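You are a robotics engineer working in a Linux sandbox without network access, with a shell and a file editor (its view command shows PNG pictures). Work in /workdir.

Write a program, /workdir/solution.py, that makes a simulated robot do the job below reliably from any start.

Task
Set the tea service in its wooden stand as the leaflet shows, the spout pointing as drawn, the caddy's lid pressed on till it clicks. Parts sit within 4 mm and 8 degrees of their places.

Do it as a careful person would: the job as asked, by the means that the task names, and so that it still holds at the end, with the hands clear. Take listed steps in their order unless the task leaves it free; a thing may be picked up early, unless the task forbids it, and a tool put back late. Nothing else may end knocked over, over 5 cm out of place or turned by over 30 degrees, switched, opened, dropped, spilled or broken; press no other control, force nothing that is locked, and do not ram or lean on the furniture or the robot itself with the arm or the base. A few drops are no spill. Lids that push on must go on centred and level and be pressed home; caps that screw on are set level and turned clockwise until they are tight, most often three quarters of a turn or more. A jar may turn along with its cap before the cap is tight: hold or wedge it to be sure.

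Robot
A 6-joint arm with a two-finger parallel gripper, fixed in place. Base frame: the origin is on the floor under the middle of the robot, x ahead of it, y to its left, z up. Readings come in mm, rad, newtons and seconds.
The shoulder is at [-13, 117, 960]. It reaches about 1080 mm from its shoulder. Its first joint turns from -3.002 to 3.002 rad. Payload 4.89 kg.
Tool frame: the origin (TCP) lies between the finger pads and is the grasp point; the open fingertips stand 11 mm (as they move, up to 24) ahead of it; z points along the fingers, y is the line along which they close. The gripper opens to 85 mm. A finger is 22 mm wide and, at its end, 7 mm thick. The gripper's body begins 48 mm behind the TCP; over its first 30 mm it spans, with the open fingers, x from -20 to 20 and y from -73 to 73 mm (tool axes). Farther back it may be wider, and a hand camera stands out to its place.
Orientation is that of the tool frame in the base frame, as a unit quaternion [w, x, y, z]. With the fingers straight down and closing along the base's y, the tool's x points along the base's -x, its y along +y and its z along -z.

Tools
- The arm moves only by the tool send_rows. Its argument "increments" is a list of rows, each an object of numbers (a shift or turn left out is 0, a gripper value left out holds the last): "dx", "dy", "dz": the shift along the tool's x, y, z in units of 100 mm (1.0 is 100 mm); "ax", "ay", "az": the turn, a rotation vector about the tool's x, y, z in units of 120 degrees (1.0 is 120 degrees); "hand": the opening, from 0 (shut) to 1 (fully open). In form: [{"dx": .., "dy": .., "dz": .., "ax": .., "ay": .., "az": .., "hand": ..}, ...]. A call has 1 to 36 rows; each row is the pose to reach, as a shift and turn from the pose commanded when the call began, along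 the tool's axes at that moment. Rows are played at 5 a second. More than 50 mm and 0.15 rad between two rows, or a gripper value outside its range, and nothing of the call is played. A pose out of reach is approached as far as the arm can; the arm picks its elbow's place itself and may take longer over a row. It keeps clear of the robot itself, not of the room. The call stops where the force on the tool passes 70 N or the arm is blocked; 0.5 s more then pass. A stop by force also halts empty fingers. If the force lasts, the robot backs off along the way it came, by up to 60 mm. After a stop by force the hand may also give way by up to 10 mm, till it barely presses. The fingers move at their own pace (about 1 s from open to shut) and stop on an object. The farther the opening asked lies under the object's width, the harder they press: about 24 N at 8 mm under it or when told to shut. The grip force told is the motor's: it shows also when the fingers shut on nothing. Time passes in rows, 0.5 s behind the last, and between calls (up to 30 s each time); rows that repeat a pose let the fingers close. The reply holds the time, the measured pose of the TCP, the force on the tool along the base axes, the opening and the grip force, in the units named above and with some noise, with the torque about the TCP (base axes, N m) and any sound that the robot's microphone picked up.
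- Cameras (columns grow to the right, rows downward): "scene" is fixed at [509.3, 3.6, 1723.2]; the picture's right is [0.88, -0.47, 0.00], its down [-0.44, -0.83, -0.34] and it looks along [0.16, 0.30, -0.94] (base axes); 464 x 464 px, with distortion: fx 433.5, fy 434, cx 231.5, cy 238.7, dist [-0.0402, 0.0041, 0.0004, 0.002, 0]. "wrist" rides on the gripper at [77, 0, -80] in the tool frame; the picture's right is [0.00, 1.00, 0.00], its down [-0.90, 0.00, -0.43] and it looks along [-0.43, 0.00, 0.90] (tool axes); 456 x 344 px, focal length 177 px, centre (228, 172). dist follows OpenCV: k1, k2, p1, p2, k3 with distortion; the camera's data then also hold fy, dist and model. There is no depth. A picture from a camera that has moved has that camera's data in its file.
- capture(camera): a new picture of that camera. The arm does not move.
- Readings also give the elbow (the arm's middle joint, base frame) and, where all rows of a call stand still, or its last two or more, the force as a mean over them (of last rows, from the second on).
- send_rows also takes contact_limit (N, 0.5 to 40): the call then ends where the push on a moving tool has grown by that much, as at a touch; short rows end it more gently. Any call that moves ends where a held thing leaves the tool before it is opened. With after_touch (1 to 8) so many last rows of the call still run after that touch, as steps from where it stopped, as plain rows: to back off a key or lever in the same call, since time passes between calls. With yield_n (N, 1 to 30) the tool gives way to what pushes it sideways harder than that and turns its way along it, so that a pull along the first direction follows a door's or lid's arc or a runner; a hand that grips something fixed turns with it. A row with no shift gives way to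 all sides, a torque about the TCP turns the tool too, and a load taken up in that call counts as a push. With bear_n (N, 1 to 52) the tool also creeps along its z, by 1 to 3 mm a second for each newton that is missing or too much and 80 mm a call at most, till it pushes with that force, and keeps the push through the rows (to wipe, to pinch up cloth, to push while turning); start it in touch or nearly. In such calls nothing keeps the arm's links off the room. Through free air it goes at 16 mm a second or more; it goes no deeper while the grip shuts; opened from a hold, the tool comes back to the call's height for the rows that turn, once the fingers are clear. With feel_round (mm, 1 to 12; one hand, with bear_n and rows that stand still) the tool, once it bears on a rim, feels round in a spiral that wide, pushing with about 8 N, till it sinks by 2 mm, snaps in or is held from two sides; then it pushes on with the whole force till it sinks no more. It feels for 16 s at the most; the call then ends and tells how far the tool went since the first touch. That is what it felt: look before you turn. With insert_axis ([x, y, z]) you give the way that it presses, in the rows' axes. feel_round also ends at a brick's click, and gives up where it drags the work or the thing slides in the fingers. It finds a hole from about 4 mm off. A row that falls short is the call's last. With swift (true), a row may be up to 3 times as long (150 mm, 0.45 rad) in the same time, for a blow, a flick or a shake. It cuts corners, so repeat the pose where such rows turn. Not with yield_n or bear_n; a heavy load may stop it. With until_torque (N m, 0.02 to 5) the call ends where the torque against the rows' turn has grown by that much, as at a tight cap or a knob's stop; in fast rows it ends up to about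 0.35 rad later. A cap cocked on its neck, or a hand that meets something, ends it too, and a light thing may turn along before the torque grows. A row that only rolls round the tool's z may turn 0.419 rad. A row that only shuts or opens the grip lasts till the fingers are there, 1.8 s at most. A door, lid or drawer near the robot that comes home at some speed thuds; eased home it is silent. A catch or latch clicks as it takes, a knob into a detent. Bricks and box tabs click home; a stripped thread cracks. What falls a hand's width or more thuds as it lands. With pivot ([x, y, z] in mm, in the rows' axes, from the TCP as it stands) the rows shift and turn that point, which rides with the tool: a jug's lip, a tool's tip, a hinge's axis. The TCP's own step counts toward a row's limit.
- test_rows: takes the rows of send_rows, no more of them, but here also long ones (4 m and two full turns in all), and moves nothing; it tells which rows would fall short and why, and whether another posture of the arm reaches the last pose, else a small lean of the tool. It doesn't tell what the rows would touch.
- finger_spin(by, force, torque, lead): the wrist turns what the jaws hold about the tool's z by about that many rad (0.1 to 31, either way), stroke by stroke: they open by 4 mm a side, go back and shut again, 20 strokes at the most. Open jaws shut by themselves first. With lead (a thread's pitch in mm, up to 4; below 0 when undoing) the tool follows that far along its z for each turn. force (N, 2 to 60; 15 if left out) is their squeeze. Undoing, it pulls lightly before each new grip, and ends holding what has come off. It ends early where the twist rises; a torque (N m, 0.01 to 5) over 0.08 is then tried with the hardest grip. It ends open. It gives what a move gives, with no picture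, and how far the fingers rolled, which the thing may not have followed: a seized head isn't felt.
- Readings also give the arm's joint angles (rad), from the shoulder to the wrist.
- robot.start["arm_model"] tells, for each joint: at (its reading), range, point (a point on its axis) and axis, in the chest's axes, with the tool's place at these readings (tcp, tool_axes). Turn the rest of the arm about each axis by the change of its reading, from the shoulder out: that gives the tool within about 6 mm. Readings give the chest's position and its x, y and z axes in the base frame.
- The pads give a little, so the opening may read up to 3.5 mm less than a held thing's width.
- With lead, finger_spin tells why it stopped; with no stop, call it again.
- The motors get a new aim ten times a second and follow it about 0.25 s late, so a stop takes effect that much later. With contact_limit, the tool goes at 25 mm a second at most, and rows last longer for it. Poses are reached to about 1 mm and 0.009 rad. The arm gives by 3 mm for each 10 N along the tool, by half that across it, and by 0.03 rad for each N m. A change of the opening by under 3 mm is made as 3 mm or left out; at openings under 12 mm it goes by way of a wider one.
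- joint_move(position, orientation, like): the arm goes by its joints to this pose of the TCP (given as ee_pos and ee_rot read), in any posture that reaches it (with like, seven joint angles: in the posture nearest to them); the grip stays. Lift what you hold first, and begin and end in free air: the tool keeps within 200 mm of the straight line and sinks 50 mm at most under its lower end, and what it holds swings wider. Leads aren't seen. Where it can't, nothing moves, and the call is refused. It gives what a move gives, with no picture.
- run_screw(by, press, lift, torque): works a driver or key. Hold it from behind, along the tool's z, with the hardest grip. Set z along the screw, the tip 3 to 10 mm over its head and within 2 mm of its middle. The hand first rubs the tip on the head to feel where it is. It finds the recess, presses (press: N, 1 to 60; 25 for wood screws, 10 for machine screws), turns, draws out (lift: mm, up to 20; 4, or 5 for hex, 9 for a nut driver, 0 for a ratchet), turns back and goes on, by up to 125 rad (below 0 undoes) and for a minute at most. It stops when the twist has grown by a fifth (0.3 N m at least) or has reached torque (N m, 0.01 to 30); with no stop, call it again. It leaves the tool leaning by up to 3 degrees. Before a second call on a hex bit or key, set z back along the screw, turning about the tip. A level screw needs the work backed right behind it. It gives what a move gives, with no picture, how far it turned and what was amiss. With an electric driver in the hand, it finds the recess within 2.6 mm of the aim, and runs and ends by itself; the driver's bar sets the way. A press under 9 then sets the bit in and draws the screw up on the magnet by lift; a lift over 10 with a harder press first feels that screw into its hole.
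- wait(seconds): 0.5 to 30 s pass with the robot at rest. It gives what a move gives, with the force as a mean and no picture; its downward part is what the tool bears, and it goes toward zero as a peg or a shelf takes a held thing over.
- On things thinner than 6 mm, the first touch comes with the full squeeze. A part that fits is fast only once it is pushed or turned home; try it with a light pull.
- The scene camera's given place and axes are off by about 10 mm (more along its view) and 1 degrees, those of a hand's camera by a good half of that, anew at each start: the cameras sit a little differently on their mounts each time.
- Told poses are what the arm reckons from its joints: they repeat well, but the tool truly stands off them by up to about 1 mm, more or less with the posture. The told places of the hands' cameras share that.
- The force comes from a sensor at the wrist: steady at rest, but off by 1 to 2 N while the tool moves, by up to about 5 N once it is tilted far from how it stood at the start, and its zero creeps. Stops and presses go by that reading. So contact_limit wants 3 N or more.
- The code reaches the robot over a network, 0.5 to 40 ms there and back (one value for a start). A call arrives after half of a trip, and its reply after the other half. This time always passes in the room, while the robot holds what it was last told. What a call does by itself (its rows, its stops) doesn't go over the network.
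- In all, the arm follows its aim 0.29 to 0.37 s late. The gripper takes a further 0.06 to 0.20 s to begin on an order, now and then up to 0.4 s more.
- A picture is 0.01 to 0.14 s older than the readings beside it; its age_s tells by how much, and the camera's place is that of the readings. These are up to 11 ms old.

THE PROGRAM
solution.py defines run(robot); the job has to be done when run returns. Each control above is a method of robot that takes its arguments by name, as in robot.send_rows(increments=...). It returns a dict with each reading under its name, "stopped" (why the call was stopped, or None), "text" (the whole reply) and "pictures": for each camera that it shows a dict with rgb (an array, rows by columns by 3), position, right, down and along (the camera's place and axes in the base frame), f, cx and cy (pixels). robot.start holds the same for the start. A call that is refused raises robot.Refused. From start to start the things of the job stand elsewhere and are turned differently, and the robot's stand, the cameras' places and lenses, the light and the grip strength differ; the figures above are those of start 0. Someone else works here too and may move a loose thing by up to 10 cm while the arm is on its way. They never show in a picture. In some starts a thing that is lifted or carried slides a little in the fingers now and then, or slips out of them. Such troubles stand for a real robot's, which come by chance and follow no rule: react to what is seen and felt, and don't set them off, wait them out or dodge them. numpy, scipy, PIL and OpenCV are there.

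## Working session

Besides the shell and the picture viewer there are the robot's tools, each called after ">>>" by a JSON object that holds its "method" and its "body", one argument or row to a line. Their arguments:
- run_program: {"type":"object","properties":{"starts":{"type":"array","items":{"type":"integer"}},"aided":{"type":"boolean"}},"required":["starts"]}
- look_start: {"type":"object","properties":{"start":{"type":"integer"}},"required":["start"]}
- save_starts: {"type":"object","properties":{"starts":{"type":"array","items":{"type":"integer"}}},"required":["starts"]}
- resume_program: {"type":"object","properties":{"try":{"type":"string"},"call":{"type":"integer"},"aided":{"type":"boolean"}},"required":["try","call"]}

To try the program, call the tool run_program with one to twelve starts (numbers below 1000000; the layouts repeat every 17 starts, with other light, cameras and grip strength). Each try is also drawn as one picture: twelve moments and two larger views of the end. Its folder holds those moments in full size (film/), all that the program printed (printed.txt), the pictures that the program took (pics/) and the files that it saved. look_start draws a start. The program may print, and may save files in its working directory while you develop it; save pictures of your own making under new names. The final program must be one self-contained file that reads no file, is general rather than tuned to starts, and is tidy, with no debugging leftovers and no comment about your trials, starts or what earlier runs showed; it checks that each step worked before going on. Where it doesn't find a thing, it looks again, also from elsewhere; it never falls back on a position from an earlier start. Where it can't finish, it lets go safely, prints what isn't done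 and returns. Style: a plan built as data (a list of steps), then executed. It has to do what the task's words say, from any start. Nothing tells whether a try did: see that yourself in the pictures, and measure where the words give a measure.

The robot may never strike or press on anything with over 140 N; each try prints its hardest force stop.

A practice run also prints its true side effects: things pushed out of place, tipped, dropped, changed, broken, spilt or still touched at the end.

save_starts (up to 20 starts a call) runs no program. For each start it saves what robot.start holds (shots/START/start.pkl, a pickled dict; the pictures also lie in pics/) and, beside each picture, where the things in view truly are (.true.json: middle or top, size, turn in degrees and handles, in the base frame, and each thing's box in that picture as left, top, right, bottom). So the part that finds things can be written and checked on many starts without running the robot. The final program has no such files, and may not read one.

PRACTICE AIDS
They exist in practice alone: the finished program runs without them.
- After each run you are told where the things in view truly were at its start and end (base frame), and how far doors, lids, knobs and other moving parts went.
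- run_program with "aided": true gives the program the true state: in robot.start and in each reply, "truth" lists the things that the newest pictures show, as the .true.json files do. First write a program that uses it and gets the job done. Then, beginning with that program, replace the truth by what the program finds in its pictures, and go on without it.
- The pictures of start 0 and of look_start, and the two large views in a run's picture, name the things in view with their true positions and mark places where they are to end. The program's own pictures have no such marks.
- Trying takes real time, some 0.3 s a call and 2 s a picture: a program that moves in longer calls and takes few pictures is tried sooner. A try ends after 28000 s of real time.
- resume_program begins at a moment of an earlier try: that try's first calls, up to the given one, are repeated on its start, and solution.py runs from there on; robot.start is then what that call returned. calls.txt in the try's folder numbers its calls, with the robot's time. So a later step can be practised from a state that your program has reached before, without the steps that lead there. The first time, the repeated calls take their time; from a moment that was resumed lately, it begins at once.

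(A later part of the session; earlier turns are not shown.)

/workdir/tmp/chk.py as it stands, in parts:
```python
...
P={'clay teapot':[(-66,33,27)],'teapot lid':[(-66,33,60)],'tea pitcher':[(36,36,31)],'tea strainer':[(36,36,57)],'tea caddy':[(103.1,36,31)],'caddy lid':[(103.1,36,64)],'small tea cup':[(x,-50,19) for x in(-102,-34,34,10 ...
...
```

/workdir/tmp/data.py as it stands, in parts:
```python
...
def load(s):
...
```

```bash
cd /workdir && cat src/e_arm.py src/f_planning.py
```

```text
# ------------------------------------------------------------------ the arm

DOWN = np.diag([-1.0, 1.0, -1.0])
SHOULDER = np.array([60.0, 0.0, 960.0])
FULL_OPENING = 85.0

Posture = namedtuple("Posture", "swing roll stretch wrist")


class Trouble(Exception):
    """Something did not go as planned; the step is tried again from a new look."""


def posture(tool):
    """The arm's first and last joint (degrees), its stretch, and the middles of the wrist's joints."""
    centre = tool[:3, 3] - 242 * tool[:3, 2]
    out = centre - SHOULDER
    swing = bearing(out) - np.degrees(np.arcsin(min(1.0, 133.8 / np.hypot(out[0], out[1]))))
    side = heading(swing + 90)
    ahead = unit(np.cross(tool[:3, 2], side))
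    roll = bearing([-ahead @ tool[:3, 0], ahead @ tool[:3, 1]])
    wrist = centre - np.array([0 * ahead, 100 * ahead, 100 * ahead + 133.8 * side])
    return Posture(swing, roll, np.linalg.norm(wrist[2] - SHOULDER), wrist)


def lean_of(tool):
    return angle_between(-tool[:3, 2], UP)


def strain(tool):
    """How awkward a pose of the tool is for the arm; infinite where it is out of bounds."""
    if lean_of(tool) > 64:
        return np.inf
    arm = posture(tool)
    if not 210 < arm.stretch < 808 or abs(arm.roll) > 165:
        return np.inf
    reach = max(0.0, (arm.stretch - 770) / 15, (300 - arm.stretch) / 50)
    return (lean_of(tool) / 30) ** 2 + 0.5 * (arm.roll / 150) ** 2 + reach


def place_lean_yaw(tool):
    """A tool pose as numbers that can be blended without passing the last joint's stop."""
    lean = heading(bearing(-tool[:3, 2]) + 90) * np.radians(lean_of(tool))
    arm = posture(tool)
    near = arm.swing - arm.roll
    yaw = near + wrap(bearing(-turn(-lean) @ tool[:3, 0]) - near)
    return np.concatenate([tool[:3, 3], lean, [np.radians(yaw)]])


def between(start, goal, pace):
    """Poses from one tool pose to another, at most pace apart."""
    a, b = place_lean_yaw(start), place_lean_yaw(goal)
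    turning = np.linalg.norm(b[3:6] - a[3:6]) + abs(b[6] - a[6])
    count = int(max(np.linalg.norm(b[:3] - a[:3]) / pace, turning / 0.145)) + 1
    return [pose(p[:3], turn(p[3:6]) @ turn(UP * p[6]) @ DOWN) for p in np.linspace(a, b, count + 1)[1:]]


def backed(tool, by):
    """The tool drawn back and upward in the plane of its pads."""
    return shifted(tool, by * unit(UP - tool[:3, 1] * tool[2, 1] - tool[:3, 2]))


def raised(tool, height):
    return shifted(tool, UP * max(0.0, height - tool[2, 3]))


class Arm:
    """Sends the tool along paths of poses and keeps the newest readings."""

    def __init__(self, robot):
        self.robot, self.heard = robot, ""
        self.read(robot.start)
        self.aim, self.opening = self.tool, FULL_OPENING

    def read(self, reply):
        w, x, y, z = reply["ee_rot"]
        self.tool = pose(reply["ee_pos"], Rotation.from_quat([x, y, z, w]).as_matrix())
        self.gap, self.stopped = reply["finger_gap"], reply["stopped"]
        self.heard += str(reply.get("heard", ""))

    def play(self, path, **options):
        """Follows a path; tells whether it got to the end without a stop."""
        while path:
            rows = []
            for target in path[:36]:
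                step = inverse(self.aim) @ target
                turning = turn_vector(step[:3, :3])
                if np.linalg.norm(turning) > 2.8:
                    break
                values = [*step[:3, 3] / 100, *turning / np.radians(120), self.opening / FULL_OPENING]
                rows.append(dict(zip(("dx", "dy", "dz", "ax", "ay", "az", "hand"), map(float, values))))
            try:
                self.read(self.robot.send_rows(increments=rows, **options))
            except self.robot.Refused as refusal:
                raise Trouble(f"a move was refused ({refusal})") from refusal
            goal, path = path[len(rows) - 1], path[len(rows):]
            miss, way = (np.linalg.norm(goal[:3, 3] - p[:3, 3]) for p in (self.tool, self.aim))
            if self.stopped or miss > 3 + 0.012 * way:
                self.aim = self.tool
                return False
            self.aim = goal if miss < 1 else pose(self.tool[:3, 3], goal[:3, :3])
        return True

    def go(self, corners, pace=45):
        """Moves through free air, along straight lines from corner to corner."""
        path = [self.aim]
        for corner in corners:
            path += between(path[-1], corner, pace)
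        if not self.play(path[1:]):
            raise Trouble(f"the arm was stopped on its way ({self.stopped or 'out of reach'})")

    def feel(self, goal, pace, limit):
        """Moves toward a pose till something is touched; tells whether something was."""
        touched = not self.play(between(self.aim, goal, pace), contact_limit=limit)
        self.aim = pose(self.aim[:3, 3], goal[:3, :3])
        return touched

    def bear_down(self, force, **options):
        """Pushes straight down with a force for a moment."""
        self.play([self.aim] * 7, bear_n=force, insert_axis=(-self.aim[2, :3]).tolist(), **options)
        self.aim = self.tool

    def back_off(self, by):
        """Draws back from a touch; the arm's give may leave it somewhat short."""
        self.play(between(self.aim, backed(self.aim, by), 12))

    def set_gap(self, opening):
        self.opening = min(opening, FULL_OPENING)
        for _ in range(3):
            before = self.gap
            self.play([self.aim])
            if abs(self.gap - self.opening) < 2 or abs(self.gap - before) < 0.5:
                break
# ------------------------------------------------------------------ choosing grips

ACROSS = [tipped(pitch, 0) for pitch in range(-180, 180, 12)]
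LENGTHWISE = [tipped(90, 0) @ about_z(twist) for twist in (90, -90)]

# Where the pads meet a part (height over its foot), its width there, how far the tips may pass that spot,
# a cost for being second choice, and the ways that the hand may come.
Grip = namedtuple("Grip", "level width depths cost slants", defaults=(0, ACROSS))
GRIPS = {
    "teapot": [Grip(30, 71.4, (11, 7))],
    "teapot lid": [Grip(25, 15.8, (6, 4))],
    "pitcher": [Grip(56, 54.4, (18,)), Grip(31, 53.5, (11,), 3), Grip(31, 62.2, (7,), 4, LENGTHWISE)],
    "strainer": [Grip(25, 57.8, (4.5,))],
    "caddy": [Grip(50, 45.6, (15,)), Grip(31, 45.6, (11,), 3), Grip(31, 62, (9,), 4, LENGTHWISE)],
    "caddy lid": [Grip(13, 46, (5.5,))],
    "cup": [Grip(36, 45.2, (15, 11)), Grip(19, 44, (11,), 3), Grip(19, 38.2, (9,), 4, LENGTHWISE)],
}
PLAY = 13.0

# A grip and the tool's pose in the part's frame.
Grasp = namedtuple("Grasp", "grip tool")


def grasps(kind):
    """The grasps of a part, each with its cost."""
    for grip in GRIPS[kind]:
        for slant, depth, yaw in product(grip.slants, grip.depths, range(0, 360, 5 if SHAPES[kind].keyed else 15)):
            axes = about_z(yaw) @ slant @ DOWN
            tool = pose(UP * grip.level - axes[:, 2] * (fingertip(grip.width) - depth), axes)
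            yield Grasp(grip, tool), grip.cost + 0.1 * (grip.depths[0] - depth)


@lru_cache(maxsize=None)
def hand_points(gap):
    """Points on the hand, with the least room that each must have and the room that is wished for."""
    groups = [np.vstack([box_points(low, high, spacing) for low, high in boxes])
              for boxes, spacing in ((hand_boxes(gap)[:4], 5.5), (hand_boxes(gap)[4:-1], 11))]
    groups.append(np.vstack([circle(16) * 38 - UP * back for back in range(98, 240, 20)]))
    return np.vstack([np.column_stack([points, np.tile(room, (len(points), 1))])
                      for points, room in zip(groups, ((1.2, 6), (4, 16), (8, 30)))])


def tightness(tool, points, bodies):
    """For each body, how near the points and the wrist come to it: 0 as wished, 1 the least room."""
    wrist = np.column_stack([posture(tool).wrist, [60] * 3, [100] * 3])
    points = np.vstack([np.column_stack([carry(tool, points[:, :3]), points[:, 3:]]), wrist])
    result = np.zeros(len(bodies))
    for i, body in enumerate(bodies):
        near = points[np.linalg.norm(points[:, :3] - middle_of(body), axis=1) < body.shape.span + points[:, 4]]
        room = body.shape.distance(carry(inverse(body.pose), near[:, :3]))
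        result[i] = ((near[:, 4] - room) / (near[:, 4] - near[:, 3])).max(initial=0)
    return result


def crowding(tool, width, bodies):
    """The cost of coming down to a pose, gripping or letting go there, and rising again."""
    tight = np.zeros(len(bodies))
    for gap, lift in ((width + 5, 0), (width + PLAY, 0), (width + PLAY, 15), (width + PLAY, 35)):
        points = hand_points(min(gap, FULL_OPENING))
        tight = np.maximum(tight, tightness(backed(tool, lift), points, bodies))
        if tight.max() > 1.3:
            return np.inf
    return 3 * (tight ** 2).sum() + 50 * np.maximum(tight - 1, 0).sum()


def pose_strain(tool):
    return max(strain(tool), strain(backed(tool, 55)))


class Releases:
    """The poses in which a part may be left, as (extra cost, pose), among the bodies around."""

    def __init__(self, shape, targets, bodies):
        self.shape, self.targets, self.bodies, self.costs = shape, targets, bodies, {}

    def cost(self, tool, width):
        key = (np.round(tool, 2) + 0.0).tobytes(), width
        if key not in self.costs:
            cost = pose_strain(tool)
            self.costs[key] = cost + crowding(tool, width, self.bodies) if cost < np.inf else cost
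        return self.costs[key]

    def best(self, grasp, now, bound=np.inf):
        """The cost and the tool pose for leaving a part that is held by a grasp, the tool being now at a pose."""
        local, best = grasp.tool, (bound, None)
        if not self.shape.keyed:
            side = local[:3, 1] if grasp.grip.slants is ACROSS else local[:3, 0]
            local = pose(axes=about_z(90 - bearing(side))) @ local
        for extra, target in self.targets:
            if extra < best[0]:
                tool = target @ local
                cost = extra + 0.15 * (1 - tool[:3, 0] @ now[:3, 0]) + self.cost(tool, grasp.grip.width)
                best = min(best, (cost, tool), key=lambda option: option[0])
        return best


def choose_grasp(kind, part, releases):
    """The grasp that costs least for taking a part and for leaving it, if any is free."""
    options = [(extra + pose_strain(part.pose @ grasp.tool), grasp) for grasp, extra in grasps(kind)]
    bound, best = np.inf, None
    for cost, grasp in sorted(options, key=lambda option: option[0]):
        if cost >= bound:
            break
        tool = part.pose @ grasp.tool
        cost += crowding(tool, grasp.grip.width, releases.bodies + [part])
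        if cost < bound:
            leaving, release = releases.best(grasp, tool, bound - cost)
            if release is not None:
                bound, best = cost + leaving, grasp
    return best


def all_round(place, extra=0.0):
    return [(extra, pose(place[:3, 3], about_z(degrees) @ place[:3, :3])) for degrees in range(0, 360, 15)]


def free_spots(tray, bodies, count):
    """The roomiest spots on the tray, apart from each other."""
    local = ground_grid((0, 0), TRAY.size[0] / 2, 15, 15).reshape(-1, 3)
    spots = carry(tray.pose, local[(np.abs(local[:, :2]) < TRAY.size[:2] / 2 - 45).all(1)])
    room = np.min([shape.distance(carry(inverse(place), spots)) for shape, place in bodies], 0)
    for _ in range(count):
        spot = spots[room.argmax()]
        if room.max() > 40:
            yield spot - 15 * UP
        room = np.minimum(room, np.linalg.norm(spots - spot, axis=1) / 3)


def resting(shape, spot, axes):
    """The pose of a shape so turned that rests on a spot."""
    lowest = ((shape.skin - shape.middle) @ axes[2]).min()
    return pose(spot - UP * lowest - axes @ shape.middle, axes)


def lowest_arc(start, goal, points, bodies):
    """Poses along the straight way from start to goal, lifted no more than it takes to pass the bodies."""
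    line, needed = [start] + between(start, goal, 10), []
    for tool in line:
        lifts = (shifted(tool, UP * lift) for lift in range(0, 240, 6))
        needed.append(next((t for t in lifts if tightness(t, points, bodies).max(initial=0) < 0.1), tool)[2, 3])
    steps = np.arange(len(line))
    heights = (np.array(needed) - 12 * np.maximum(np.abs(steps[:, None] - steps) - 2, 0)).max(1)
    return [raised(tool, height) for tool, height in zip(line, heights)]


def view_pose(target, yaw, lean, distance, bodies, floor):
    """A tool pose that shows a point; yaw counts from the way out from the arm's foot."""
    outward = bearing(target - SHOULDER)
    for extra in range(0, 60, 5):
        axes = tipped(-extra, outward) @ tipped(-lean, outward + yaw) @ about_z(outward + yaw) @ DOWN
        tool = pose(target - axes @ [35 - 0.2 * distance, 0, distance], axes)
        while tool[2, 3] < floor or tightness(tool, hand_points(FULL_OPENING), bodies).max(initial=0) > 0:
            tool = shifted(tool, 5 * (UP - axes[:, 2]))
        if posture(tool).stretch < 785:
            return tool
    raise Trouble("a place is out of reach")
```

```bash
cd /workdir && cat src/g_scene.py src/h_job.py
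```

```text
# ------------------------------------------------------------------ looking around

TABLE = Slab((4000, 4000, 100), NOTHING)
LEAFLET = Slab((600, 520, 300), NOTHING)

# The rounds of a search: how far around the tray, from what distance, and the spots on the tray to look at.
SEARCHES = [(50, 210, [(-200, 0), (200, 0)]),
            (130, 160, [(x, y) for x in (-280, -90, 90, 280) for y in (-130, 100)]),
            (280, 240, [(x, y) for x in (380, -380) for y in (-100, 100)])]


class Scene:
    """What is known of the things on the table, and the moves that find it out."""

    def __init__(self, robot):
        self.robot, self.arm, self.mount = robot, Arm(robot), Mount()
        self.tray = self.stand = self.held = None
        self.parts, self.vacated = {}, []
        self.sought, self.searches = set(), 0

    def missing(self):
        return [name for name in PARTS if name not in self.parts and not (self.held and self.held[0] == name)]

    def known(self, *without):
        return [self.tray, self.stand] + [body for name, body in self.parts.items() if name not in without]

    def carried(self):
        return [Body(SHAPES[PARTS[name]], self.arm.tool @ inverse(grasp.tool)) for name, grasp in filter(None, [self.held])]

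    def obstacles(self, *without):
        """The known bodies, the table, and the slope behind them all where the leaflet stands."""
        if self.tray is None:
            return []
        back = self.tray.pose[:3, 1]
        corners = np.vstack([carry(p, box_points(-s.size / 2, s.size / 2, 1e4)) for s, p in self.known()[:2]]
                            + [carry(p, s.skin) for s, p in [*self.parts.values(), *self.vacated]])
        table = shifted(self.tray.pose, -UP * TRAY.size[2])
        foot = table[:3, 3] + back * (((corners - table[:3, 3]) @ back).max() + 15)
        slope = pose(foot, tipped(-60, bearing(back)) @ about_z(bearing(back))) @ pose((300, 0, 0))
        return self.known(*without) + [Body(TABLE, table), Body(LEAFLET, slope)]

    @property
    def floor(self):
        """The height at which the empty hand passes over everything."""
        return self.stand.pose[2, 3] + 90

    def look(self):
        picture = self.robot.capture(camera="wrist")["pictures"]["wrist"]
        return View(picture, self.mount, self.arm.tool, self.arm.gap)

    def travel(self, goal):
        """Takes the hand up, across and down; what it holds goes no higher than it must."""
        arm = self.arm
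        if self.held:
            name, grasp = self.held
            skin = carry(inverse(grasp.tool), SHAPES[PARTS[name]].skin)
            points = np.vstack([hand_points(round(arm.gap)), np.column_stack([skin, np.tile((4, 17), (len(skin), 1))])])
            arc, stride = lowest_arc(arm.aim, goal, points, self.obstacles()), 2
        else:
            ends = raised(arm.aim, self.floor), raised(goal, self.floor)
            arc, stride = lowest_arc(*ends, hand_points(FULL_OPENING), self.obstacles()), 4
        arm.go([arc[0], *arc[:-1:stride], arc[-1], arc[-1], goal], pace=12 * stride)

    def view_of(self, target, yaw, lean, distance):
        self.travel(view_pose(target, yaw, lean, distance, self.obstacles(), self.floor))
        return self.look()

    def spot_stand(self):
        """Looks down from high up, in one direction after another, till the stand shows."""
        for toward in (25, -10, 55, -45):
            self.arm.go([raised(self.arm.aim, 1000), pose(SHOULDER + 560 * heading(toward) + 160 * UP, DOWN)])
            view = self.look()
            match, stand = find_stand(view, range(716, 840, 30) if self.stand is None else [self.stand.pose[2, 3]])
            if match > 0.45:
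                self.stand = fit(stand, [view], widths=(3, 2, 1.4, 1), stiffness=LEVEL)
                return view
        raise Trouble("the stand is not to be seen")

    def calibrate(self):
        """Fits the stand and the camera's offset to views from all round, then finds the tray and the parts."""
        self.tray, self.mount.error = None, np.zeros(6)
        views = [self.spot_stand()]
        rounds = ([(-200, -50, 0, 210), (200, 10, 0, 210)],
                  [(0, 80, 20, 150), (0, 40, -12, 150), (0, -20, 25, 150), (0, -40, -12, 150), (0, -100, 20, 150)])
        for shots in rounds:
            middle = self.stand.pose[:3, 3]
            views += [self.view_of(middle + [-110 * bool(side), side, 0], *shot) for side, *shot in shots]
            self.stand = fit(self.stand, views, (), (6, 4, 3, 2, 1.4, 1, 0.7), LEVEL, mount=self.mount)
        if support(self.stand, views) < 0.65:
            raise Trouble("the stand's pictures do not agree")
        for view in views:
            view.free = view.unhidden()
        self.mount.cast = colour_cast(self.stand, views)
        self.tray = find_tray(self.stand, views)
        self.search(views)

    def spot_lids(self, views):
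        """Looks for missing parts on the rims that they belong on."""
        for step in map(STEPS.get, self.missing()):
            if step.base in self.parts:
                guess = Body(SHAPES[step.part], self.parts[step.base].pose @ pose(step.seat))
                spot = middle_of(guess)
                sighting = search_part(step.part, spot, best_views(views, spot, 3), self.known(), [guess], reach=9)
                if sighting.sure and middle_of(sighting.body)[2] > spot[2] - 8:
                    self.parts[step.part] = sighting.body

    def spot_parts(self, views, margin):
        """Finds missing parts in the views; like parts are named after the nearest pockets."""
        for kind in TELLING:
            names = [name for name in self.missing() if PARTS[name] == kind]
            found = find_parts(kind, len(names), views, self.known(), margin) if names else []
            if found:
                seats = carry(self.stand.pose, [STEPS[name].seat for name in names])
                ways = np.linalg.norm(seats[:, None] - [middle_of(body) for body in found], axis=2)
                self.parts.update((names[i], found[j]) for i, j in zip(*linear_sum_assignment(np.sqrt(ways))))
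        self.spot_lids(views)

    def search(self, views=()):
        """Looks over the table for the missing parts, from more places and farther out each time."""
        views, yaw = list(views), (0, -40, 40)[self.searches % 3]
        for margin, distance, spots in SEARCHES:
            if self.sought.issuperset(self.missing()):
                break
            spots = spots if views else spots + [(0, 60), (0, -60)]
            views += [self.view_of(carry(self.tray.pose, (x, y, 0)), yaw, 10, distance) for x, y in spots]
            self.spot_parts(views, margin)
        self.searches += bool(views and self.missing())
        self.sought = set(self.missing())

    def measure(self, name):
        """Looks at a part from two sides and fits it anew; forgets it, and its neighbours, if they aren't there."""
        body = self.parts[name]
        spot = middle_of(body)
        turns = sorted((-45, 45), key=lambda yaw: abs(posture(self.arm.aim).roll + yaw))
        views = [self.view_of(spot, yaw, 10, 110) for yaw in turns]
        self.spot_lids(views)
        sighting = search_part(PARTS[name], spot, views, self.known(name), [body])
        if sighting.sure:
            self.parts[name] = stood_up(sighting, views, self.known(name))
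            if self.on_stand(sighting.body):
                self.refit_stand(views)
        else:
            del self.parts[name]
        for other, body in list(self.parts.items()):
            if other != name and np.linalg.norm(middle_of(body) - spot) < 130 and not self.on_stand(body):
                sighting = search_part(PARTS[other], middle_of(body), views, self.known(other), [body], reach=6)
                if sighting.area > 2 * body.shape.radius * body.shape.height and not sighting.sure:
                    del self.parts[other]

    def on_stand(self, body):
        return (np.abs(carry(inverse(self.stand.pose), middle_of(body))[:2]) < STAND.size[:2] / 2).all()

    def locate(self, name):
        """Measures a part, after a search for it and for all parts that have gone missing lately."""
        for _ in range(3):
            self.sought.discard(name)
            self.search()
            if name not in self.parts:
                break
            count = len(self.parts)
            self.measure(name)
            if len(self.parts) == count:
                break
        if name not in self.parts:
            raise Trouble("it is not to be seen")

    def refit_stand(self, views):
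        """Follows a small shift of the stand; tells whether it is borne out."""
        others = self.known()[2:] + self.carried()
        stand = fit(self.stand, views, others, (4, 3, 2, 1.4, 1, 0.7), (0, 0, 1e6, 1e9, 1e9, 0))
        before, after = (support(body, views, others) for body in (self.stand, stand))
        if after > max(0.6, before + 0.06) and moved(stand, self.stand) > (1.5 if len(views) > 1 else 4):
            self.stand = stand
        return max(before, after) > 0.6

    def review(self):
        """Looks over everything, and looks closer at what isn't as it was."""
        views = [self.view_of(carry(self.tray.pose, (x, 0, 0)), 0, 10, 190) for x in (-170, 0, 170)]
        if not self.refit_stand(views):
            self.spot_stand()
            views = [self.view_of(self.stand.pose[:3, 3], yaw, 10, 170) for yaw in (-50, 0, 50)]
            if not self.refit_stand(views):
                raise Trouble("the stand is not to be seen")
        self.spot_lids(views)
        for name, body in list(self.parts.items()):
            sighting = judge(body, best_views(views, middle_of(body), 2), self.known(name))
            if not sighting.sure and not self.held and name in self.parts:
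                self.measure(name)
# ------------------------------------------------------------------ the job

class Job(Scene):
    """Carries out the steps and checks them."""

    def __init__(self, robot):
        super().__init__(robot)
        self.clicked = False

    def ready(self, step):
        return step.base == "stand" or self.in_place(STEPS[step.base])

    def seat(self, step):
        if not self.ready(step):
            raise Trouble(f"the {step.base} is not in its place")
        return self.parts.get(step.base, self.stand).pose @ pose(step.seat)

    def in_place(self, step):
        if step.part not in self.parts or not self.ready(step):
            return False
        error = inverse(self.seat(step)) @ self.parts[step.part].pose
        turned = abs(bearing(error[:3, 0])) if SHAPES[PARTS[step.part]].keyed else 0
        return max(np.hypot(*error[:2, 3]), abs(error[2, 3])) < 3.5 and tilt_of(error) < 6 and turned < 4

    def done(self, step):
        return self.in_place(step) and (self.clicked or not step.clicks)

    def set_downs(self, name, extra):
        """Poses on free spots of the tray, where a part can wait for another grip."""
        shape = SHAPES[PARTS[name]]
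        attitudes = [(0, np.eye(3))] + [(6, tipped(tilt, 0)) for tilt in (87, -87) if not shape.keyed]
        return [target for spot in free_spots(self.tray, self.known()[1:], 3) for more, axes in attitudes
                for target in all_round(resting(shape, spot, axes), extra + more)]

    def releases(self, step):
        """The part's seat, or else places on the way there."""
        shape, seat = SHAPES[PARTS[step.part]], levelled(self.seat(step))
        targets = [(0.0, seat)] + all_round(seat, 4.0 * shape.keyed)[1:]
        return Releases(shape, targets + self.set_downs(step.part, 6.0), self.obstacles(step.part))

    def places_aside(self, name):
        return Releases(SHAPES[PARTS[name]], self.set_downs(name, 0.0), self.obstacles(name))

    def pick(self, name, releases):
        """Grips a part so that it can be left in one of the poses; tells whether such a grip is free."""
        arm, part = self.arm, self.parts[name]
        grasp = choose_grasp(PARTS[name], part, releases)
        if grasp is None:
            return False
        tool, grip = part.pose @ grasp.tool, grasp.grip
        arm.opening = min(grip.width + PLAY, FULL_OPENING)
        self.travel(backed(tool, 55))
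        if not judge(part, [self.look()], self.known(name)).sure:
            raise Trouble("it has moved")
        if arm.feel(tool, 5, 6):
            raise Trouble("the fingers met something")
        arm.set_gap(0)
        if abs(arm.gap - grip.width) > 6:
            raise Trouble("the grip missed")
        self.vacated.append(self.parts.pop(name))
        place = inverse(arm.tool) @ part.pose
        self.held = name, Grasp(grip, inverse(shifted(place, (0, -carry(place, UP * grip.level)[1], 0))))
        return True

    def make_room(self, name):
        """Sets the nearest loose part aside from one that cannot be gripped."""
        spot = middle_of(self.parts[name])
        near = sorted((np.linalg.norm(middle_of(body) - spot), other) for other, body in self.parts.items()
                      if other != name and not self.in_place(STEPS[other]))
        for other in (other for distance, other in near if distance < 120):
            self.locate(other)
            if self.pick(other, self.places_aside(other)):
                return self.put_aside()
        raise Trouble("no grip is free")

    def check_hold(self, view):
        """Measures the held part in the hand; tells whether it has slid."""
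        name, (grip, tool) = self.held
        before = Body(SHAPES[PARTS[name]], inverse(tool))
        around = [Body(shape, inverse(view.tool) @ place) for shape, place in self.known()]
        sighting = search_hold(before, carry(before.pose, UP * grip.level), view.from_hand(), around)
        slid = sighting.sure and moved(sighting.body, before) > 2.5 + 0.04 * before.shape.span
        if slid:
            self.held = name, Grasp(grip, inverse(sighting.body.pose))
        return slid

    def hover(self, step):
        """Brings the held part over its target, with the hold and the stand checked; gives the tool's goal."""
        for _ in range(4):
            tool = self.releases(step).best(self.held[1], self.arm.tool)[1]
            if tool is None:
                raise Trouble("there is no room to leave it")
            self.travel(shifted(tool, UP * (step.depth + 14)))
            view, stand = self.look(), self.stand
            slid = self.check_hold(view)
            if self.on_stand(self.carried()[0]) and not self.refit_stand([view]):
                raise Trouble("the stand has moved")
            if not slid and self.stand is stand:
                break
        return tool

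    def put(self, step):
        """Lowers the held part till it rests, feeling for the opening if it meets the rim."""
        arm = self.arm
        for again in (False, True, True):
            tool = self.hover(step)
            arm.go([shifted(tool, UP * (step.depth + 5))])
            arm.feel(shifted(tool, -UP * 12), 1.2, 4)
            if again and self.holding() and arm.tool[2, 3] - tool[2, 3] > step.depth / 2:
                arm.bear_down(10, feel_round=5)
                arm.back_off(3)
            if not self.holding() or arm.tool[2, 3] - tool[2, 3] < step.depth / 2:
                break
        self.let_go()

    def holding(self):
        return self.held is not None and self.arm.gap > 0.6 * self.held[1].grip.width

    def let_go(self):
        """Opens the hand where it is and draws it clear."""
        arm, name = self.arm, self.held[0]
        if self.holding():
            self.parts[name] = self.carried()[0]
        arm.set_gap(arm.gap + PLAY)
        self.held = None
        arm.back_off(45)
        arm.opening = FULL_OPENING

    def press(self, step):
        """Presses on the middle of a lid with the shut fingers, harder and harder till it clicks."""
        arm, lid = self.arm, self.parts[step.part]
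        top = levelled(lid.pose) @ pose(UP * lid.shape.height)
        touch = pose(axes=DOWN) @ pose(-UP * fingertip(0))
        tools = [place @ pose(axes=tipped(lean, 0)) @ touch for lean in (0, -12, -24) for _, place in all_round(top)]
        tool = min(tools, key=lambda t: pose_strain(t) + crowding(t, 0, self.obstacles(step.part, step.base)))
        self.travel(shifted(tool, UP * 25))
        arm.set_gap(0)
        arm.go([shifted(tool, UP * 6)])
        if arm.feel(shifted(tool, -UP * 6), 1.2, 4):
            for force in (10, 16, 22, 28, 34, 40, 46, 52, 52):
                if not self.hear_click():
                    arm.bear_down(force)
        self.hear_click()
        arm.back_off(50)
        arm.set_gap(FULL_OPENING)

    def hear_click(self):
        self.clicked = any(sound in self.arm.heard for sound in ("snap", "click"))
        return self.clicked

    def advance(self, step):
        """Takes a step one move further; tells whether a fresh look shows it done."""
        if not self.held:
            self.locate(step.part)
            if step.clicks and self.in_place(step) and not self.hear_click():
                self.press(step)
                self.locate(step.part)
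            if self.done(step):
                return True
            if not self.pick(step.part, self.releases(step)):
                self.make_room(step.part)
                return False
            if step.clicks:
                self.arm.heard = ""
        self.put(step)
        return False

    def recover(self):
        """Draws the hand clear after a trouble and takes stock."""
        arm = self.arm
        arm.play([arm.aim] * 3)
        if self.held and not self.holding():
            self.let_go()
        elif not self.held and arm.opening == 0:
            arm.set_gap(arm.gap + PLAY)
        arm.go([raised(arm.aim, self.floor)], pace=15)
        if self.held:
            self.check_hold(self.look())
        else:
            arm.opening = FULL_OPENING
        self.review()

    def put_aside(self):
        """Leaves what is still held on a free spot."""
        name, grasp = self.held
        tool = self.places_aside(name).best(grasp, self.arm.tool)[1]
        if tool is not None:
            self.travel(shifted(tool, UP * 20))
        self.arm.feel(shifted(self.arm.aim, -UP * 200), 2, 4)
        self.let_go()

    def carry_out(self, step):
        """Works at a step till it is done, or till the same trouble has come up four times."""
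        troubles = []
        for _ in range(12):
            try:
                if not self.ready(step) or self.advance(step):
                    break
            except Trouble as trouble:
                print(f"{step.part}: {trouble}")
                attempt(step.part, self.recover) or attempt(step.part, self.recover)
                troubles.append(str(trouble))
                if troubles.count(str(trouble)) == 4:
                    break
        if self.held:
            attempt(step.part, self.put_aside)


def attempt(subject, action, *arguments):
    """Runs an action; reports a trouble and tells whether there was none."""
    try:
        action(*arguments)
    except Trouble as trouble:
        print(f"{subject}: {trouble}")
        return False
    return True


def run(robot):
    job = Job(robot)
    if not any(attempt("survey", job.calibrate) for _ in range(4)):
        print("Not done: the stand was not found, so nothing was set in it.")
        return
    for _ in range(3):
        for step in PLAN:
            if not job.done(step):
                job.carry_out(step)
        attempt("last look", job.review)
        if all(map(job.done, PLAN)):
            print("The tea service is set.")
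            return
    print("Not done:", ", ".join(step.part for step in PLAN if not job.done(step)))
```

```bash
cd /workdir && ls runs | tail -12; cat tmp/ck.sh; cat tmp/lg.py | head -60; d=$(ls -d runs/019_start157); grep -n -i "teapot" $d/printed.txt | head -40
```

```text
018_start143
018_start149
018_start150
019_start153
019_start154
019_start155
019_start156
019_start157
019_start158
019_start159
019_start160
019_start161
cd /workdir; python tmp/chk.py $1 ${2:-140} | sed 's/ F \[[^]]*\]//; s/mount.*//; s/np.float64//; s/stopped in row [0-9]*: //; s/; the comm.*//; s/  */ /g' | grep -v "missing \[\]\|its way (PRACTICE\|its way (the held"
# compact story of a run: python tmp/lg.py <dir> [max lines] [from call]
import sys,re
L=[l.rstrip() for l in open(f'/workdir/runs/{sys.argv[1]}/printed.txt') if l.strip()]
mx=int(sys.argv[2]) if len(sys.argv)>2 else 60; lo=int(sys.argv[3]) if len(sys.argv)>3 else 0
seen={}; out=[]; n=0; hot=0
for l in L:
    m=re.search(r'#(\d+)',l); n=int(m.group(1)) if m else n
    if n<lo or 'reviewed' in l or l.startswith('   stand moved') or 'was stopped on its way (PRACTICE' in l: continue
    note=l.startswith('!') and 'snap' not in l and 'missing []' not in l or not l.startswith(('#',' ','!')) or 'False' in l
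    if note: hot=6
    if not hot or 'missing []' in l or 'let go' in l and 'gap 0.' in l: continue
    hot-=1
    k=re.sub(r'[-\d. ]+','',l)+str(re.findall(r'cup \d',l))
    seen[k]=seen.get(k,0)+1
    if seen[k]>3 and 'DROP' not in l and 'grasp' not in l and 'hand' not in l: continue
    l=re.sub(r' mount .*| F \[.*?\]|t\d+ measure|; the commanded.*?one| cpu [\d.]+','',l); out.append(re.sub(' +',' ',l)[:150])
print('\n'.join(out[:mx]))
2:#24 t77 measure teapot True at [753.2 641.3 769.3] tilt 18 c0.96 e0.77 err [ 0.2 -1.7  0.3] truetilt 18 
8:#39 t110 measure teapot True at [698.8 399.9 787.3] tilt 1 c0.80 e0.73 err [ 0.8 -1.1  0.3] truetilt 0 SEAT [1.7 1.1 1.3] yaw 1
9:#43 t119 measure teapot lid True at [493.  302.  757.6] tilt 2 c0.97 e0.77 err [ 1.  -1.  -0.4] truetilt 0 
15:#58 t150 measure teapot lid True at [699.5 399.2 819.8] tilt 3 c0.58 e0.74 err [ 0.5 -0.8 -0.2] truetilt 0 SEAT [ 0.8  0.7 -1.2] yaw 0
```

```bash
cd /workdir && cat src/z_dev.py
```

```text
# ---- development only
import pickle as _pickle, time as _time, traceback as _tb
np.set_printoptions(precision=1, suppress=True, linewidth=200)
_NAMES = {'teapot': 'clay teapot', 'pitcher': 'tea pitcher', 'caddy': 'tea caddy', 'cup': 'small tea cup', 'teapot lid': 'teapot lid', 'strainer': 'tea strainer', 'caddy lid': 'caddy lid'}
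_DROPS = 0.0
class _Rec:
    def __init__(s, r): s.r = r; s.start = r.start; s.Refused = r.Refused; s.log = []; s.truth = []; s.n = 0; s.t = 0; s.pics = 0; s.gap = 85; s.rng = np.random.default_rng(int(r.start['pictures']['wrist']['rgb'].sum()))
    def __getattr__(s, k):
        def f(**kw):
            rows = kw.get('increments', [])
            if len(kw) == 1 and len(rows) > 3 and rows[0]['hand'] == 0 and s.gap > 10 and s.rng.random() < _DROPS:
                rows = rows[:s.rng.integers(2, len(rows))]; s.r.send_rows(increments=rows)
                s.r.send_rows(increments=[dict(hand=min(1, (s.gap + 14) / 85))] * 3)
                rep = dict(s.r.send_rows(increments=[dict(hand=0)] * 5)); rep['stopped'] = 'PRACTICE DROP'
            else: rep = getattr(s.r, k)(**kw)
            s.gap = rep.get('finger_gap', s.gap); s.n += 1; s.t = rep.get('t', s.t)
            if k == 'capture': s.truth = rep.get('truth', []); s.pics += 1
            s.log.append((k, kw, dict(rep)))
            opts = {a: b for a, b in kw.items() if a not in ('increments', 'insert_axis')}
            extra = {a: b for a, b in rep.items() if a not in _USUAL and not a.startswith('stopped')}
            usual = 'changed by as much' in str(rep['stopped']) and kw.get('contact_limit') == 4
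            if k != 'capture' and (rep['stopped'] and not usual or extra):
                print('!     #%d' % s.n, opts, 'at', rep['ee_pos'], 'F', rep['contact_force'], 'gap', rep['finger_gap'], str(rep['stopped'])[:110], extra or '')
            return rep
        return f
_USUAL = {'stopped', 'text', 't', 'ee_pos', 'ee_rot', 'contact_force', 'ft_torque', 'finger_gap', 'grip_force', 'joint angles', 'elbow', "joints allow a turn about the tool's z of", 'chest position', 'chest axes', 'truth', 'pictures', 'mean force'}
def _vs(job, name, body):
    T = [t for t in job.robot.truth if t['name'] == _NAMES[PARTS[name]]]
    if not T: return ''
    t = min(T, key=lambda t: np.linalg.norm(t['centre'] - middle_of(body)))
    return 'err %s truetilt %d' % (middle_of(body) - t['centre'], t['tilt'])
def _wrap(owner, name, after):
    f = getattr(owner, name) if isinstance(owner, type) else owner[name]
    def g(*a, **k):
        t0 = _time.process_time(); r = f(*a, **k); after(r, _time.process_time() - t0, *a, **k); return r
    setattr(owner, name, g) if isinstance(owner, type) else owner.__setitem__(name, g)
_G = globals(); _last = {}
_wrap(_G, 'search_part', lambda r, dt, *a, **k: k or _last.update(s=r))

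def _measure(r, dt, job, name):
    s = _last['s']; b = job.parts.get(name, s.body); step = [p for p in PLAN if p.part == name][0]
    try: e = inverse(job.seat(step)) @ b.pose; e = 'SEAT %s yaw %.0f' % (e[:3, 3], bearing(e[:3, 0]) * b.shape.keyed) if np.linalg.norm(e[:3, 3]) < 25 else ''
    except Trouble: e = ''
    print('#%d t%.0f measure %s %s at %s tilt %.0f c%.2f e%.2f' % (job.robot.n, job.robot.t, name, name in job.parts, middle_of(b), tilt_of(s.body.pose), s.colour, s.edges), _vs(job, name, b), e)
_wrap(Scene, 'measure', _measure)
_wrap(Scene, 'search', lambda r, dt, job, *a: dt > .1 and print('! #%d search cpu %.0f missing' % (job.robot.n, dt), [n for n in PARTS if n not in job.parts], 'mount', job.mount.error[:3]))
def _grasp(g, dt, kind, part, rel):
    if g is None: return
    t = part.pose @ g.tool; c, u = rel.best(g, t)
    print('   grasp lv %d w %d pitch %.0f pick lean %.0f roll %.0f str %.0f crowd %.1f | put lean %.0f roll %.0f cost %.1f cpu %.1f' % (g.grip.level, g.grip.width, lean_of(g.tool), lean_of(t), posture(t).roll, posture(t).stretch, crowding(t, g.grip.width, rel.bodies + [part]), lean_of(u), posture(u).roll, c, dt))
_wrap(_G, 'choose_grasp', _grasp)
_wrap(_G, 'search_hold', lambda r, dt, before, *a: _last.update(h=(r, before)))
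def _check(r, dt, job, view):
    s, e = _last['h']; body = s.body
    print('%s#%d   in hand gap %.1f moved %s turn %s c%.2f e%.2f' % ('! SLID ' * bool(r) + '! UNSURE ' * (not s.sure), job.robot.n, job.arm.gap, middle_of(body) - middle_of(e), np.degrees(turn_vector(body.pose[:3, :3] @ e.pose[:3, :3].T)), s.colour, s.edges), _vs(job, job.held[0], job.carried()[0]))
_wrap(Job, 'check_hold', _check)
_rs = Scene.refit_stand
def _refit(job, views):
    old = job.stand; S = []
    f = _G['support']; _G['support'] = lambda b, *a: S.append((b, f(b, *a))) or S[-1][1]
    r = _rs(job, views); _G['support'] = f
    print('%s   stand moved %.1f %s e%.2f -> %.2f' % ('! ' * int(job.stand is not old or not r or moved(S[1][0], old) > 1.5), moved(S[1][0], old), S[1][0].pose[:3, 3] - old.pose[:3, 3], S[0][1], S[1][1]))
    return r
Scene.refit_stand = _refit
_lg = Job.let_go
def _letgo(job):
    name = job.held[0]
    try: print('#%d   let go off seat' % job.robot.n, (inverse(job.seat(STEPS[name])) @ job.carried()[0].pose)[:3, 3], 'gap', job.arm.gap)
    except Trouble: pass
    _lg(job)
Job.let_go = _letgo
_wrap(Scene, 'review', lambda r, dt, job: print('#%d reviewed' % job.robot.n))
_run = run
def run(robot):
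    r = _Rec(robot)
    try: _run(r)
    except Exception: _tb.print_exc(); print(_tb.format_exc()[-900:])
    print('calls', r.n, 'pics', r.pics, 'robot time', r.t, 'cpu %.0f' % _time.process_time())
    _pickle.dump(r.log[:700] + r.log[700:][-12:], open('log.pkl', 'wb'))
    print(' ' * 2500)
```

```bash
cd /workdir && cat tmp/chk.py; sed -n 1,22p runs/019_start157/printed.txt | cut -c1-200; ls runs/019_start157; ls runs/019_start157/film
```

```text
import sys,glob,pickle,numpy as np,re
P={'clay teapot':[(-66,33,27)],'teapot lid':[(-66,33,60)],'tea pitcher':[(36,36,31)],'tea strainer':[(36,36,57)],'tea caddy':[(103.1,36,31)],'caddy lid':[(103.1,36,64)],'small tea cup':[(x,-50,19) for x in(-102,-34,34,102)]}
def check(T):
    S=[t for t in T if 'stand' in t['name']][-1]; a=np.radians(S['yaw']); R=np.array([[np.cos(a),-np.sin(a),0],[np.sin(a),np.cos(a),0],[0,0,1]])
    bad=[];worst=0
    for n,ps in P.items():
        for p in ps:
            C=[t for t in T if t['name']==n]
            if not C: bad.append(n+' unseen'); continue
            t=min(C,key=lambda t:np.linalg.norm(R.T@(np.array(t['centre'])-S['centre'])-p))
            e=R.T@(np.array(t['centre'])-S['centre'])-p; worst=max(worst,np.linalg.norm(e))
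            y=(t['yaw']-S['yaw']+180)%360-180 if n=='clay teapot' else 0
            if np.linalg.norm(e)>3.2 or t.get('tilt',0)>3 or abs(y)>4 or n=='caddy lid' and e[2]>.5: bad.append('%s %s tilt %s yaw %d'%(n,e.round(1),t.get('tilt'),y))
    return 'OK' if not bad else 'BAD %s'%bad, round(worst,1)
if __name__=='__main__':
  for d in sorted(glob.glob('/workdir/runs/%s_*'%sys.argv[1]),key=lambda d:int(d.split('start')[-1])):
    txt=open(d+'/printed.txt').read(); res=''
    try:
        L=pickle.load(open(d+'/log.pkl','rb')); T=[t for k,kw,r in [l for l in L if l[0]=='capture'][-3:] for t in r.get('truth',[])]
        if T: res=check(T)
    except FileNotFoundError: pass
    print('==',d.split('/')[-1],res,*re.findall(r'calls \d+.*',txt),'snap@',*re.findall(r"#\d+ (\{.*?\}) .*'snap'",txt))
    for l in txt.splitlines():
        if l.strip() and (l.startswith('!') or not l.startswith(('#',' ','calls','The tea'))) and 'snap' not in l and not re.match(r'! #2\d search cpu \d+ missing \[\]',l): print('  ',l[:int(sys.argv[2]) if len(sys.argv)>2 else 190])
! #20 search cpu 116 missing [] mount [ 0.3 -0.7  1. ]
#24 t77 measure teapot True at [753.2 641.3 769.3] tilt 18 c0.96 e0.77 err [ 0.2 -1.7  0.3] truetilt 18 
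   grasp lv 30 w 71 pitch 24 pick lean 23 roll 9 str 794 crowd 2.3 | put lean 24 roll 58 cost 1.0 cpu 2.0
#31   in hand gap 71.8 moved [-0.6 -0.  -0. ] turn [ 0.1 -1.2 -1.2] c0.75 e0.67 err [-0.2  0.2 -0.1] truetilt 1
   stand moved 0.5 [-0.5  0.   0. ] e0.74 -> 0.79
#33   let go off seat [-0.2  0.6  0.1] gap 71.8
   stand moved 0.3 [-0.2 -0.1 -0. ] e0.82 -> 0.82
#39 t110 measure teapot True at [698.8 399.9 787.3] tilt 1 c0.80 e0.73 err [ 0.8 -1.1  0.3] truetilt 0 SEAT [1.7 1.1 1.3] yaw 1
#43 t119 measure teapot lid True at [493.  302.  757.6] tilt 2 c0.97 e0.77 err [ 1.  -1.  -0.4] truetilt 0 
   grasp lv 25 w 15 pitch 0 pick lean 0 roll 2 str 416 crowd 1.3 | put lean 0 roll 7 cost 0.0 cpu 2.0
#50   in hand gap 15.6 moved [ 0.5 -0.1 -0.1] turn [ 0.  -0.2  0. ] c0.32 e0.77 err [ 1.1 -0.7 -0.6] truetilt 0
   stand moved 0.2 [-0.2 -0.   0. ] e0.82 -> 0.83
#52   let go off seat [ 0.1  0.4 -1.5] gap 15.6
   stand moved 0.3 [-0.2 -0.1  0. ] e0.82 -> 0.82
#58 t150 measure teapot lid True at [699.5 399.2 819.8] tilt 3 c0.58 e0.74 err [ 0.5 -0.8 -0.2] truetilt 0 SEAT [ 0.8  0.7 -1.2] yaw 0
#62 t158 measure pitcher True at [571.1  86.  774.8] tilt 1 c0.89 e0.76 err [ 0.1 -2.  -0.2] truetilt 0 
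   grasp lv 56 w 54 pitch 0 pick lean 0 roll -18 str 409 crowd 1.6 | put lean 0 roll -14 cost 0.0 cpu 1.1
#69   in hand gap 54.2 moved [ 0.1 -0.1 -0.2] turn [-0.1  0.2  0. ] c0.68 e0.73 err [-0.2 -0.2 -0.5] truetilt 0
   stand moved 0.2 [-0.1 -0.1 -0. ] e0.83 -> 0.83
#71   let go off seat [-0.4  0.2 -0.4] gap 54.2
   stand moved 0.2 [-0.2 -0.1 -0. ] e0.81 -> 0.81
#77 t191 measure pitcher True at [698.6 299.5 790.6] tilt 1 c0.91 e0.81 err [ 0.6 -1.5 -0.4] truetilt 0 SEAT [ 0.2  0.7 -0.1] yaw 0
calls.txt
film
film.png
log.pkl
pics
printed.txt
solution.py
00_0s.png
01_25s.png
02_90s.png
03_110s.png
04_136s.png
05_165s.png
06_211s.png
07_251s.png
08_295s.png
09_350s.png
10_440s.png
11_505s.png
```

```bash
cd /workdir && cat > tmp/stat.py <<'E'
import sys,glob,pickle,numpy as np
sys.path.insert(0,'/workdir/tmp')
from chk import P
np.set_printoptions(precision=1,suppress=True,linewidth=200)
E={}
for pre in sys.argv[1:]:
  for d in sorted(glob.glob('/workdir/runs/%s_*'%pre)):
    try: L=pickle.load(open(d+'/log.pkl','rb'))
    except Exception: continue
    T=[t for k,kw,r in [l for l in L if l[0]=='capture'][-3:] for t in r.get('truth',[])]
    if not T: continue
    S=[t for t in T if 'stand' in t['name']][-1]; a=np.radians(S['yaw']); R=np.array([[np.cos(a),-np.sin(a),0],[np.sin(a),np.cos(a),0],[0,0,1]])
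    row=[]
    for n,ps in P.items():
        for p in ps:
            C=[t for t in T if t['name']==n]
            if not C: continue
            t=min(C,key=lambda t:np.linalg.norm(R.T@(np.array(t['centre'])-S['centre'])-p))
            e=R.T@(np.array(t['centre'])-S['centre'])-p
            if np.linalg.norm(e)<8:
                E.setdefault((n,p),[]).append(e)
                if 'teapot' in n: row.append(e[:2])
    print(d.split('/')[-1],*row,S['yaw'], S['centre'])
for k,v in E.items():
    v=np.array(v); print(k,len(v),v.mean(0),v.std(0),np.linalg.norm(v[:,:2],axis=1).max().round(1))
E
python tmp/stat.py 015 016 017 018 019
```

```text
017_start120 [-1.  0.] [-1.  0.] -90.0 [800.0, 248.0, 760.0]
017_start121 [-1.1  0.9] [-2.  -0.2] -99.0 [778.0, 255.0, 760.0]
017_start122 [-1.  0.] [-1. -1.] -90.0 [755.0, 280.0, 760.0]
017_start128 [ 0.2 -0.4] [ 0.2 -0.4] 87.0 [799.0, 212.0, 760.0]
018_start133 [0. 0.] [ 0. -1.] -90.0 [705.0, 330.0, 760.0]
018_start135 [0. 0.] [0. 0.] -90.0 [805.0, 330.0, 760.0]
018_start141 [-0.9  0.4] [-1.9 -0.6] -88.0 [818.0, 70.0, 760.0]
018_start143 [-0.4 -0.8] [-1.5 -1.8] -89.0 [776.0, 287.0, 760.0]
018_start149 [ 0.3 -0.3] [1.4 0.5] 99.0 [825.0, 210.0, 760.0]
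018_start150 [0. 0.] [0. 1.] -90.0 [705.0, 330.0, 760.0]
019_start153 [-1.  0.] [-1.  0.] -90.0 [805.0, 280.0, 760.0]
019_start154 [0. 0.] [-1. -1.] -90.0 [800.0, 248.0, 760.0]
019_start155 [0.  0.1] [ 1.2 -0.7] -99.0 [778.0, 255.0, 760.0]
019_start156 [0. 0.] [ 0. -1.] -90.0 [755.0, 280.0, 760.0]
019_start157 [1.7 1.8] [2.7 1.8] -92.0 [662.0, 338.0, 760.0]
019_start158 [-0.9  0.4] [-0.9 -0.6] -88.0 [818.0, 70.0, 760.0]
019_start159 [0.3 1.7] [1.3 1.6] -86.0 [757.0, 324.0, 760.0]
019_start160 [0.6 0.1] [1.6 0.1] -89.0 [776.0, 287.0, 760.0]
019_start161 [0.1 1.3] [-0.1  2.3] -96.0 [759.0, 307.0, 760.0]
('clay teapot', (-66, 33, 27)) 19 [-0.2  0.3  0. ] [0.7 0.7 0. ] 2.5
('teapot lid', (-66, 33, 60)) 19 [-0.1 -0.1  0. ] [1.2 1.1 0. ] 3.3
('tea pitcher', (36, 36, 31)) 19 [-0.1  0.4  0. ] [0.6 0.7 0. ] 1.9
('tea strainer', (36, 36, 57)) 19 [-0.   0.3  0. ] [1.  0.8 0. ] 2.4
('tea caddy', (103.1, 36, 31)) 19 [0.2 0.5 0. ] [0.9 1.  0. ] 2.7
('caddy lid', (103.1, 36, 64)) 19 [0.2 0.5 0. ] [0.9 1.  0. ] 2.7
('small tea cup', (-102, -50, 19)) 19 [0.1 0.2 0. ] [0.7 0.7 0. ] 1.7
('small tea cup', (-34, -50, 19)) 19 [-0.1  0.2  0. ] [0.7 0.4 0. ] 1.4
('small tea cup', (34, -50, 19)) 19 [-0.1  0.3  0. ] [0.6 0.8 0. ] 1.9
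('small tea cup', (102, -50, 19)) 19 [0.2 0.3 0. ] [0.7 0.8 0. ] 1.7
```

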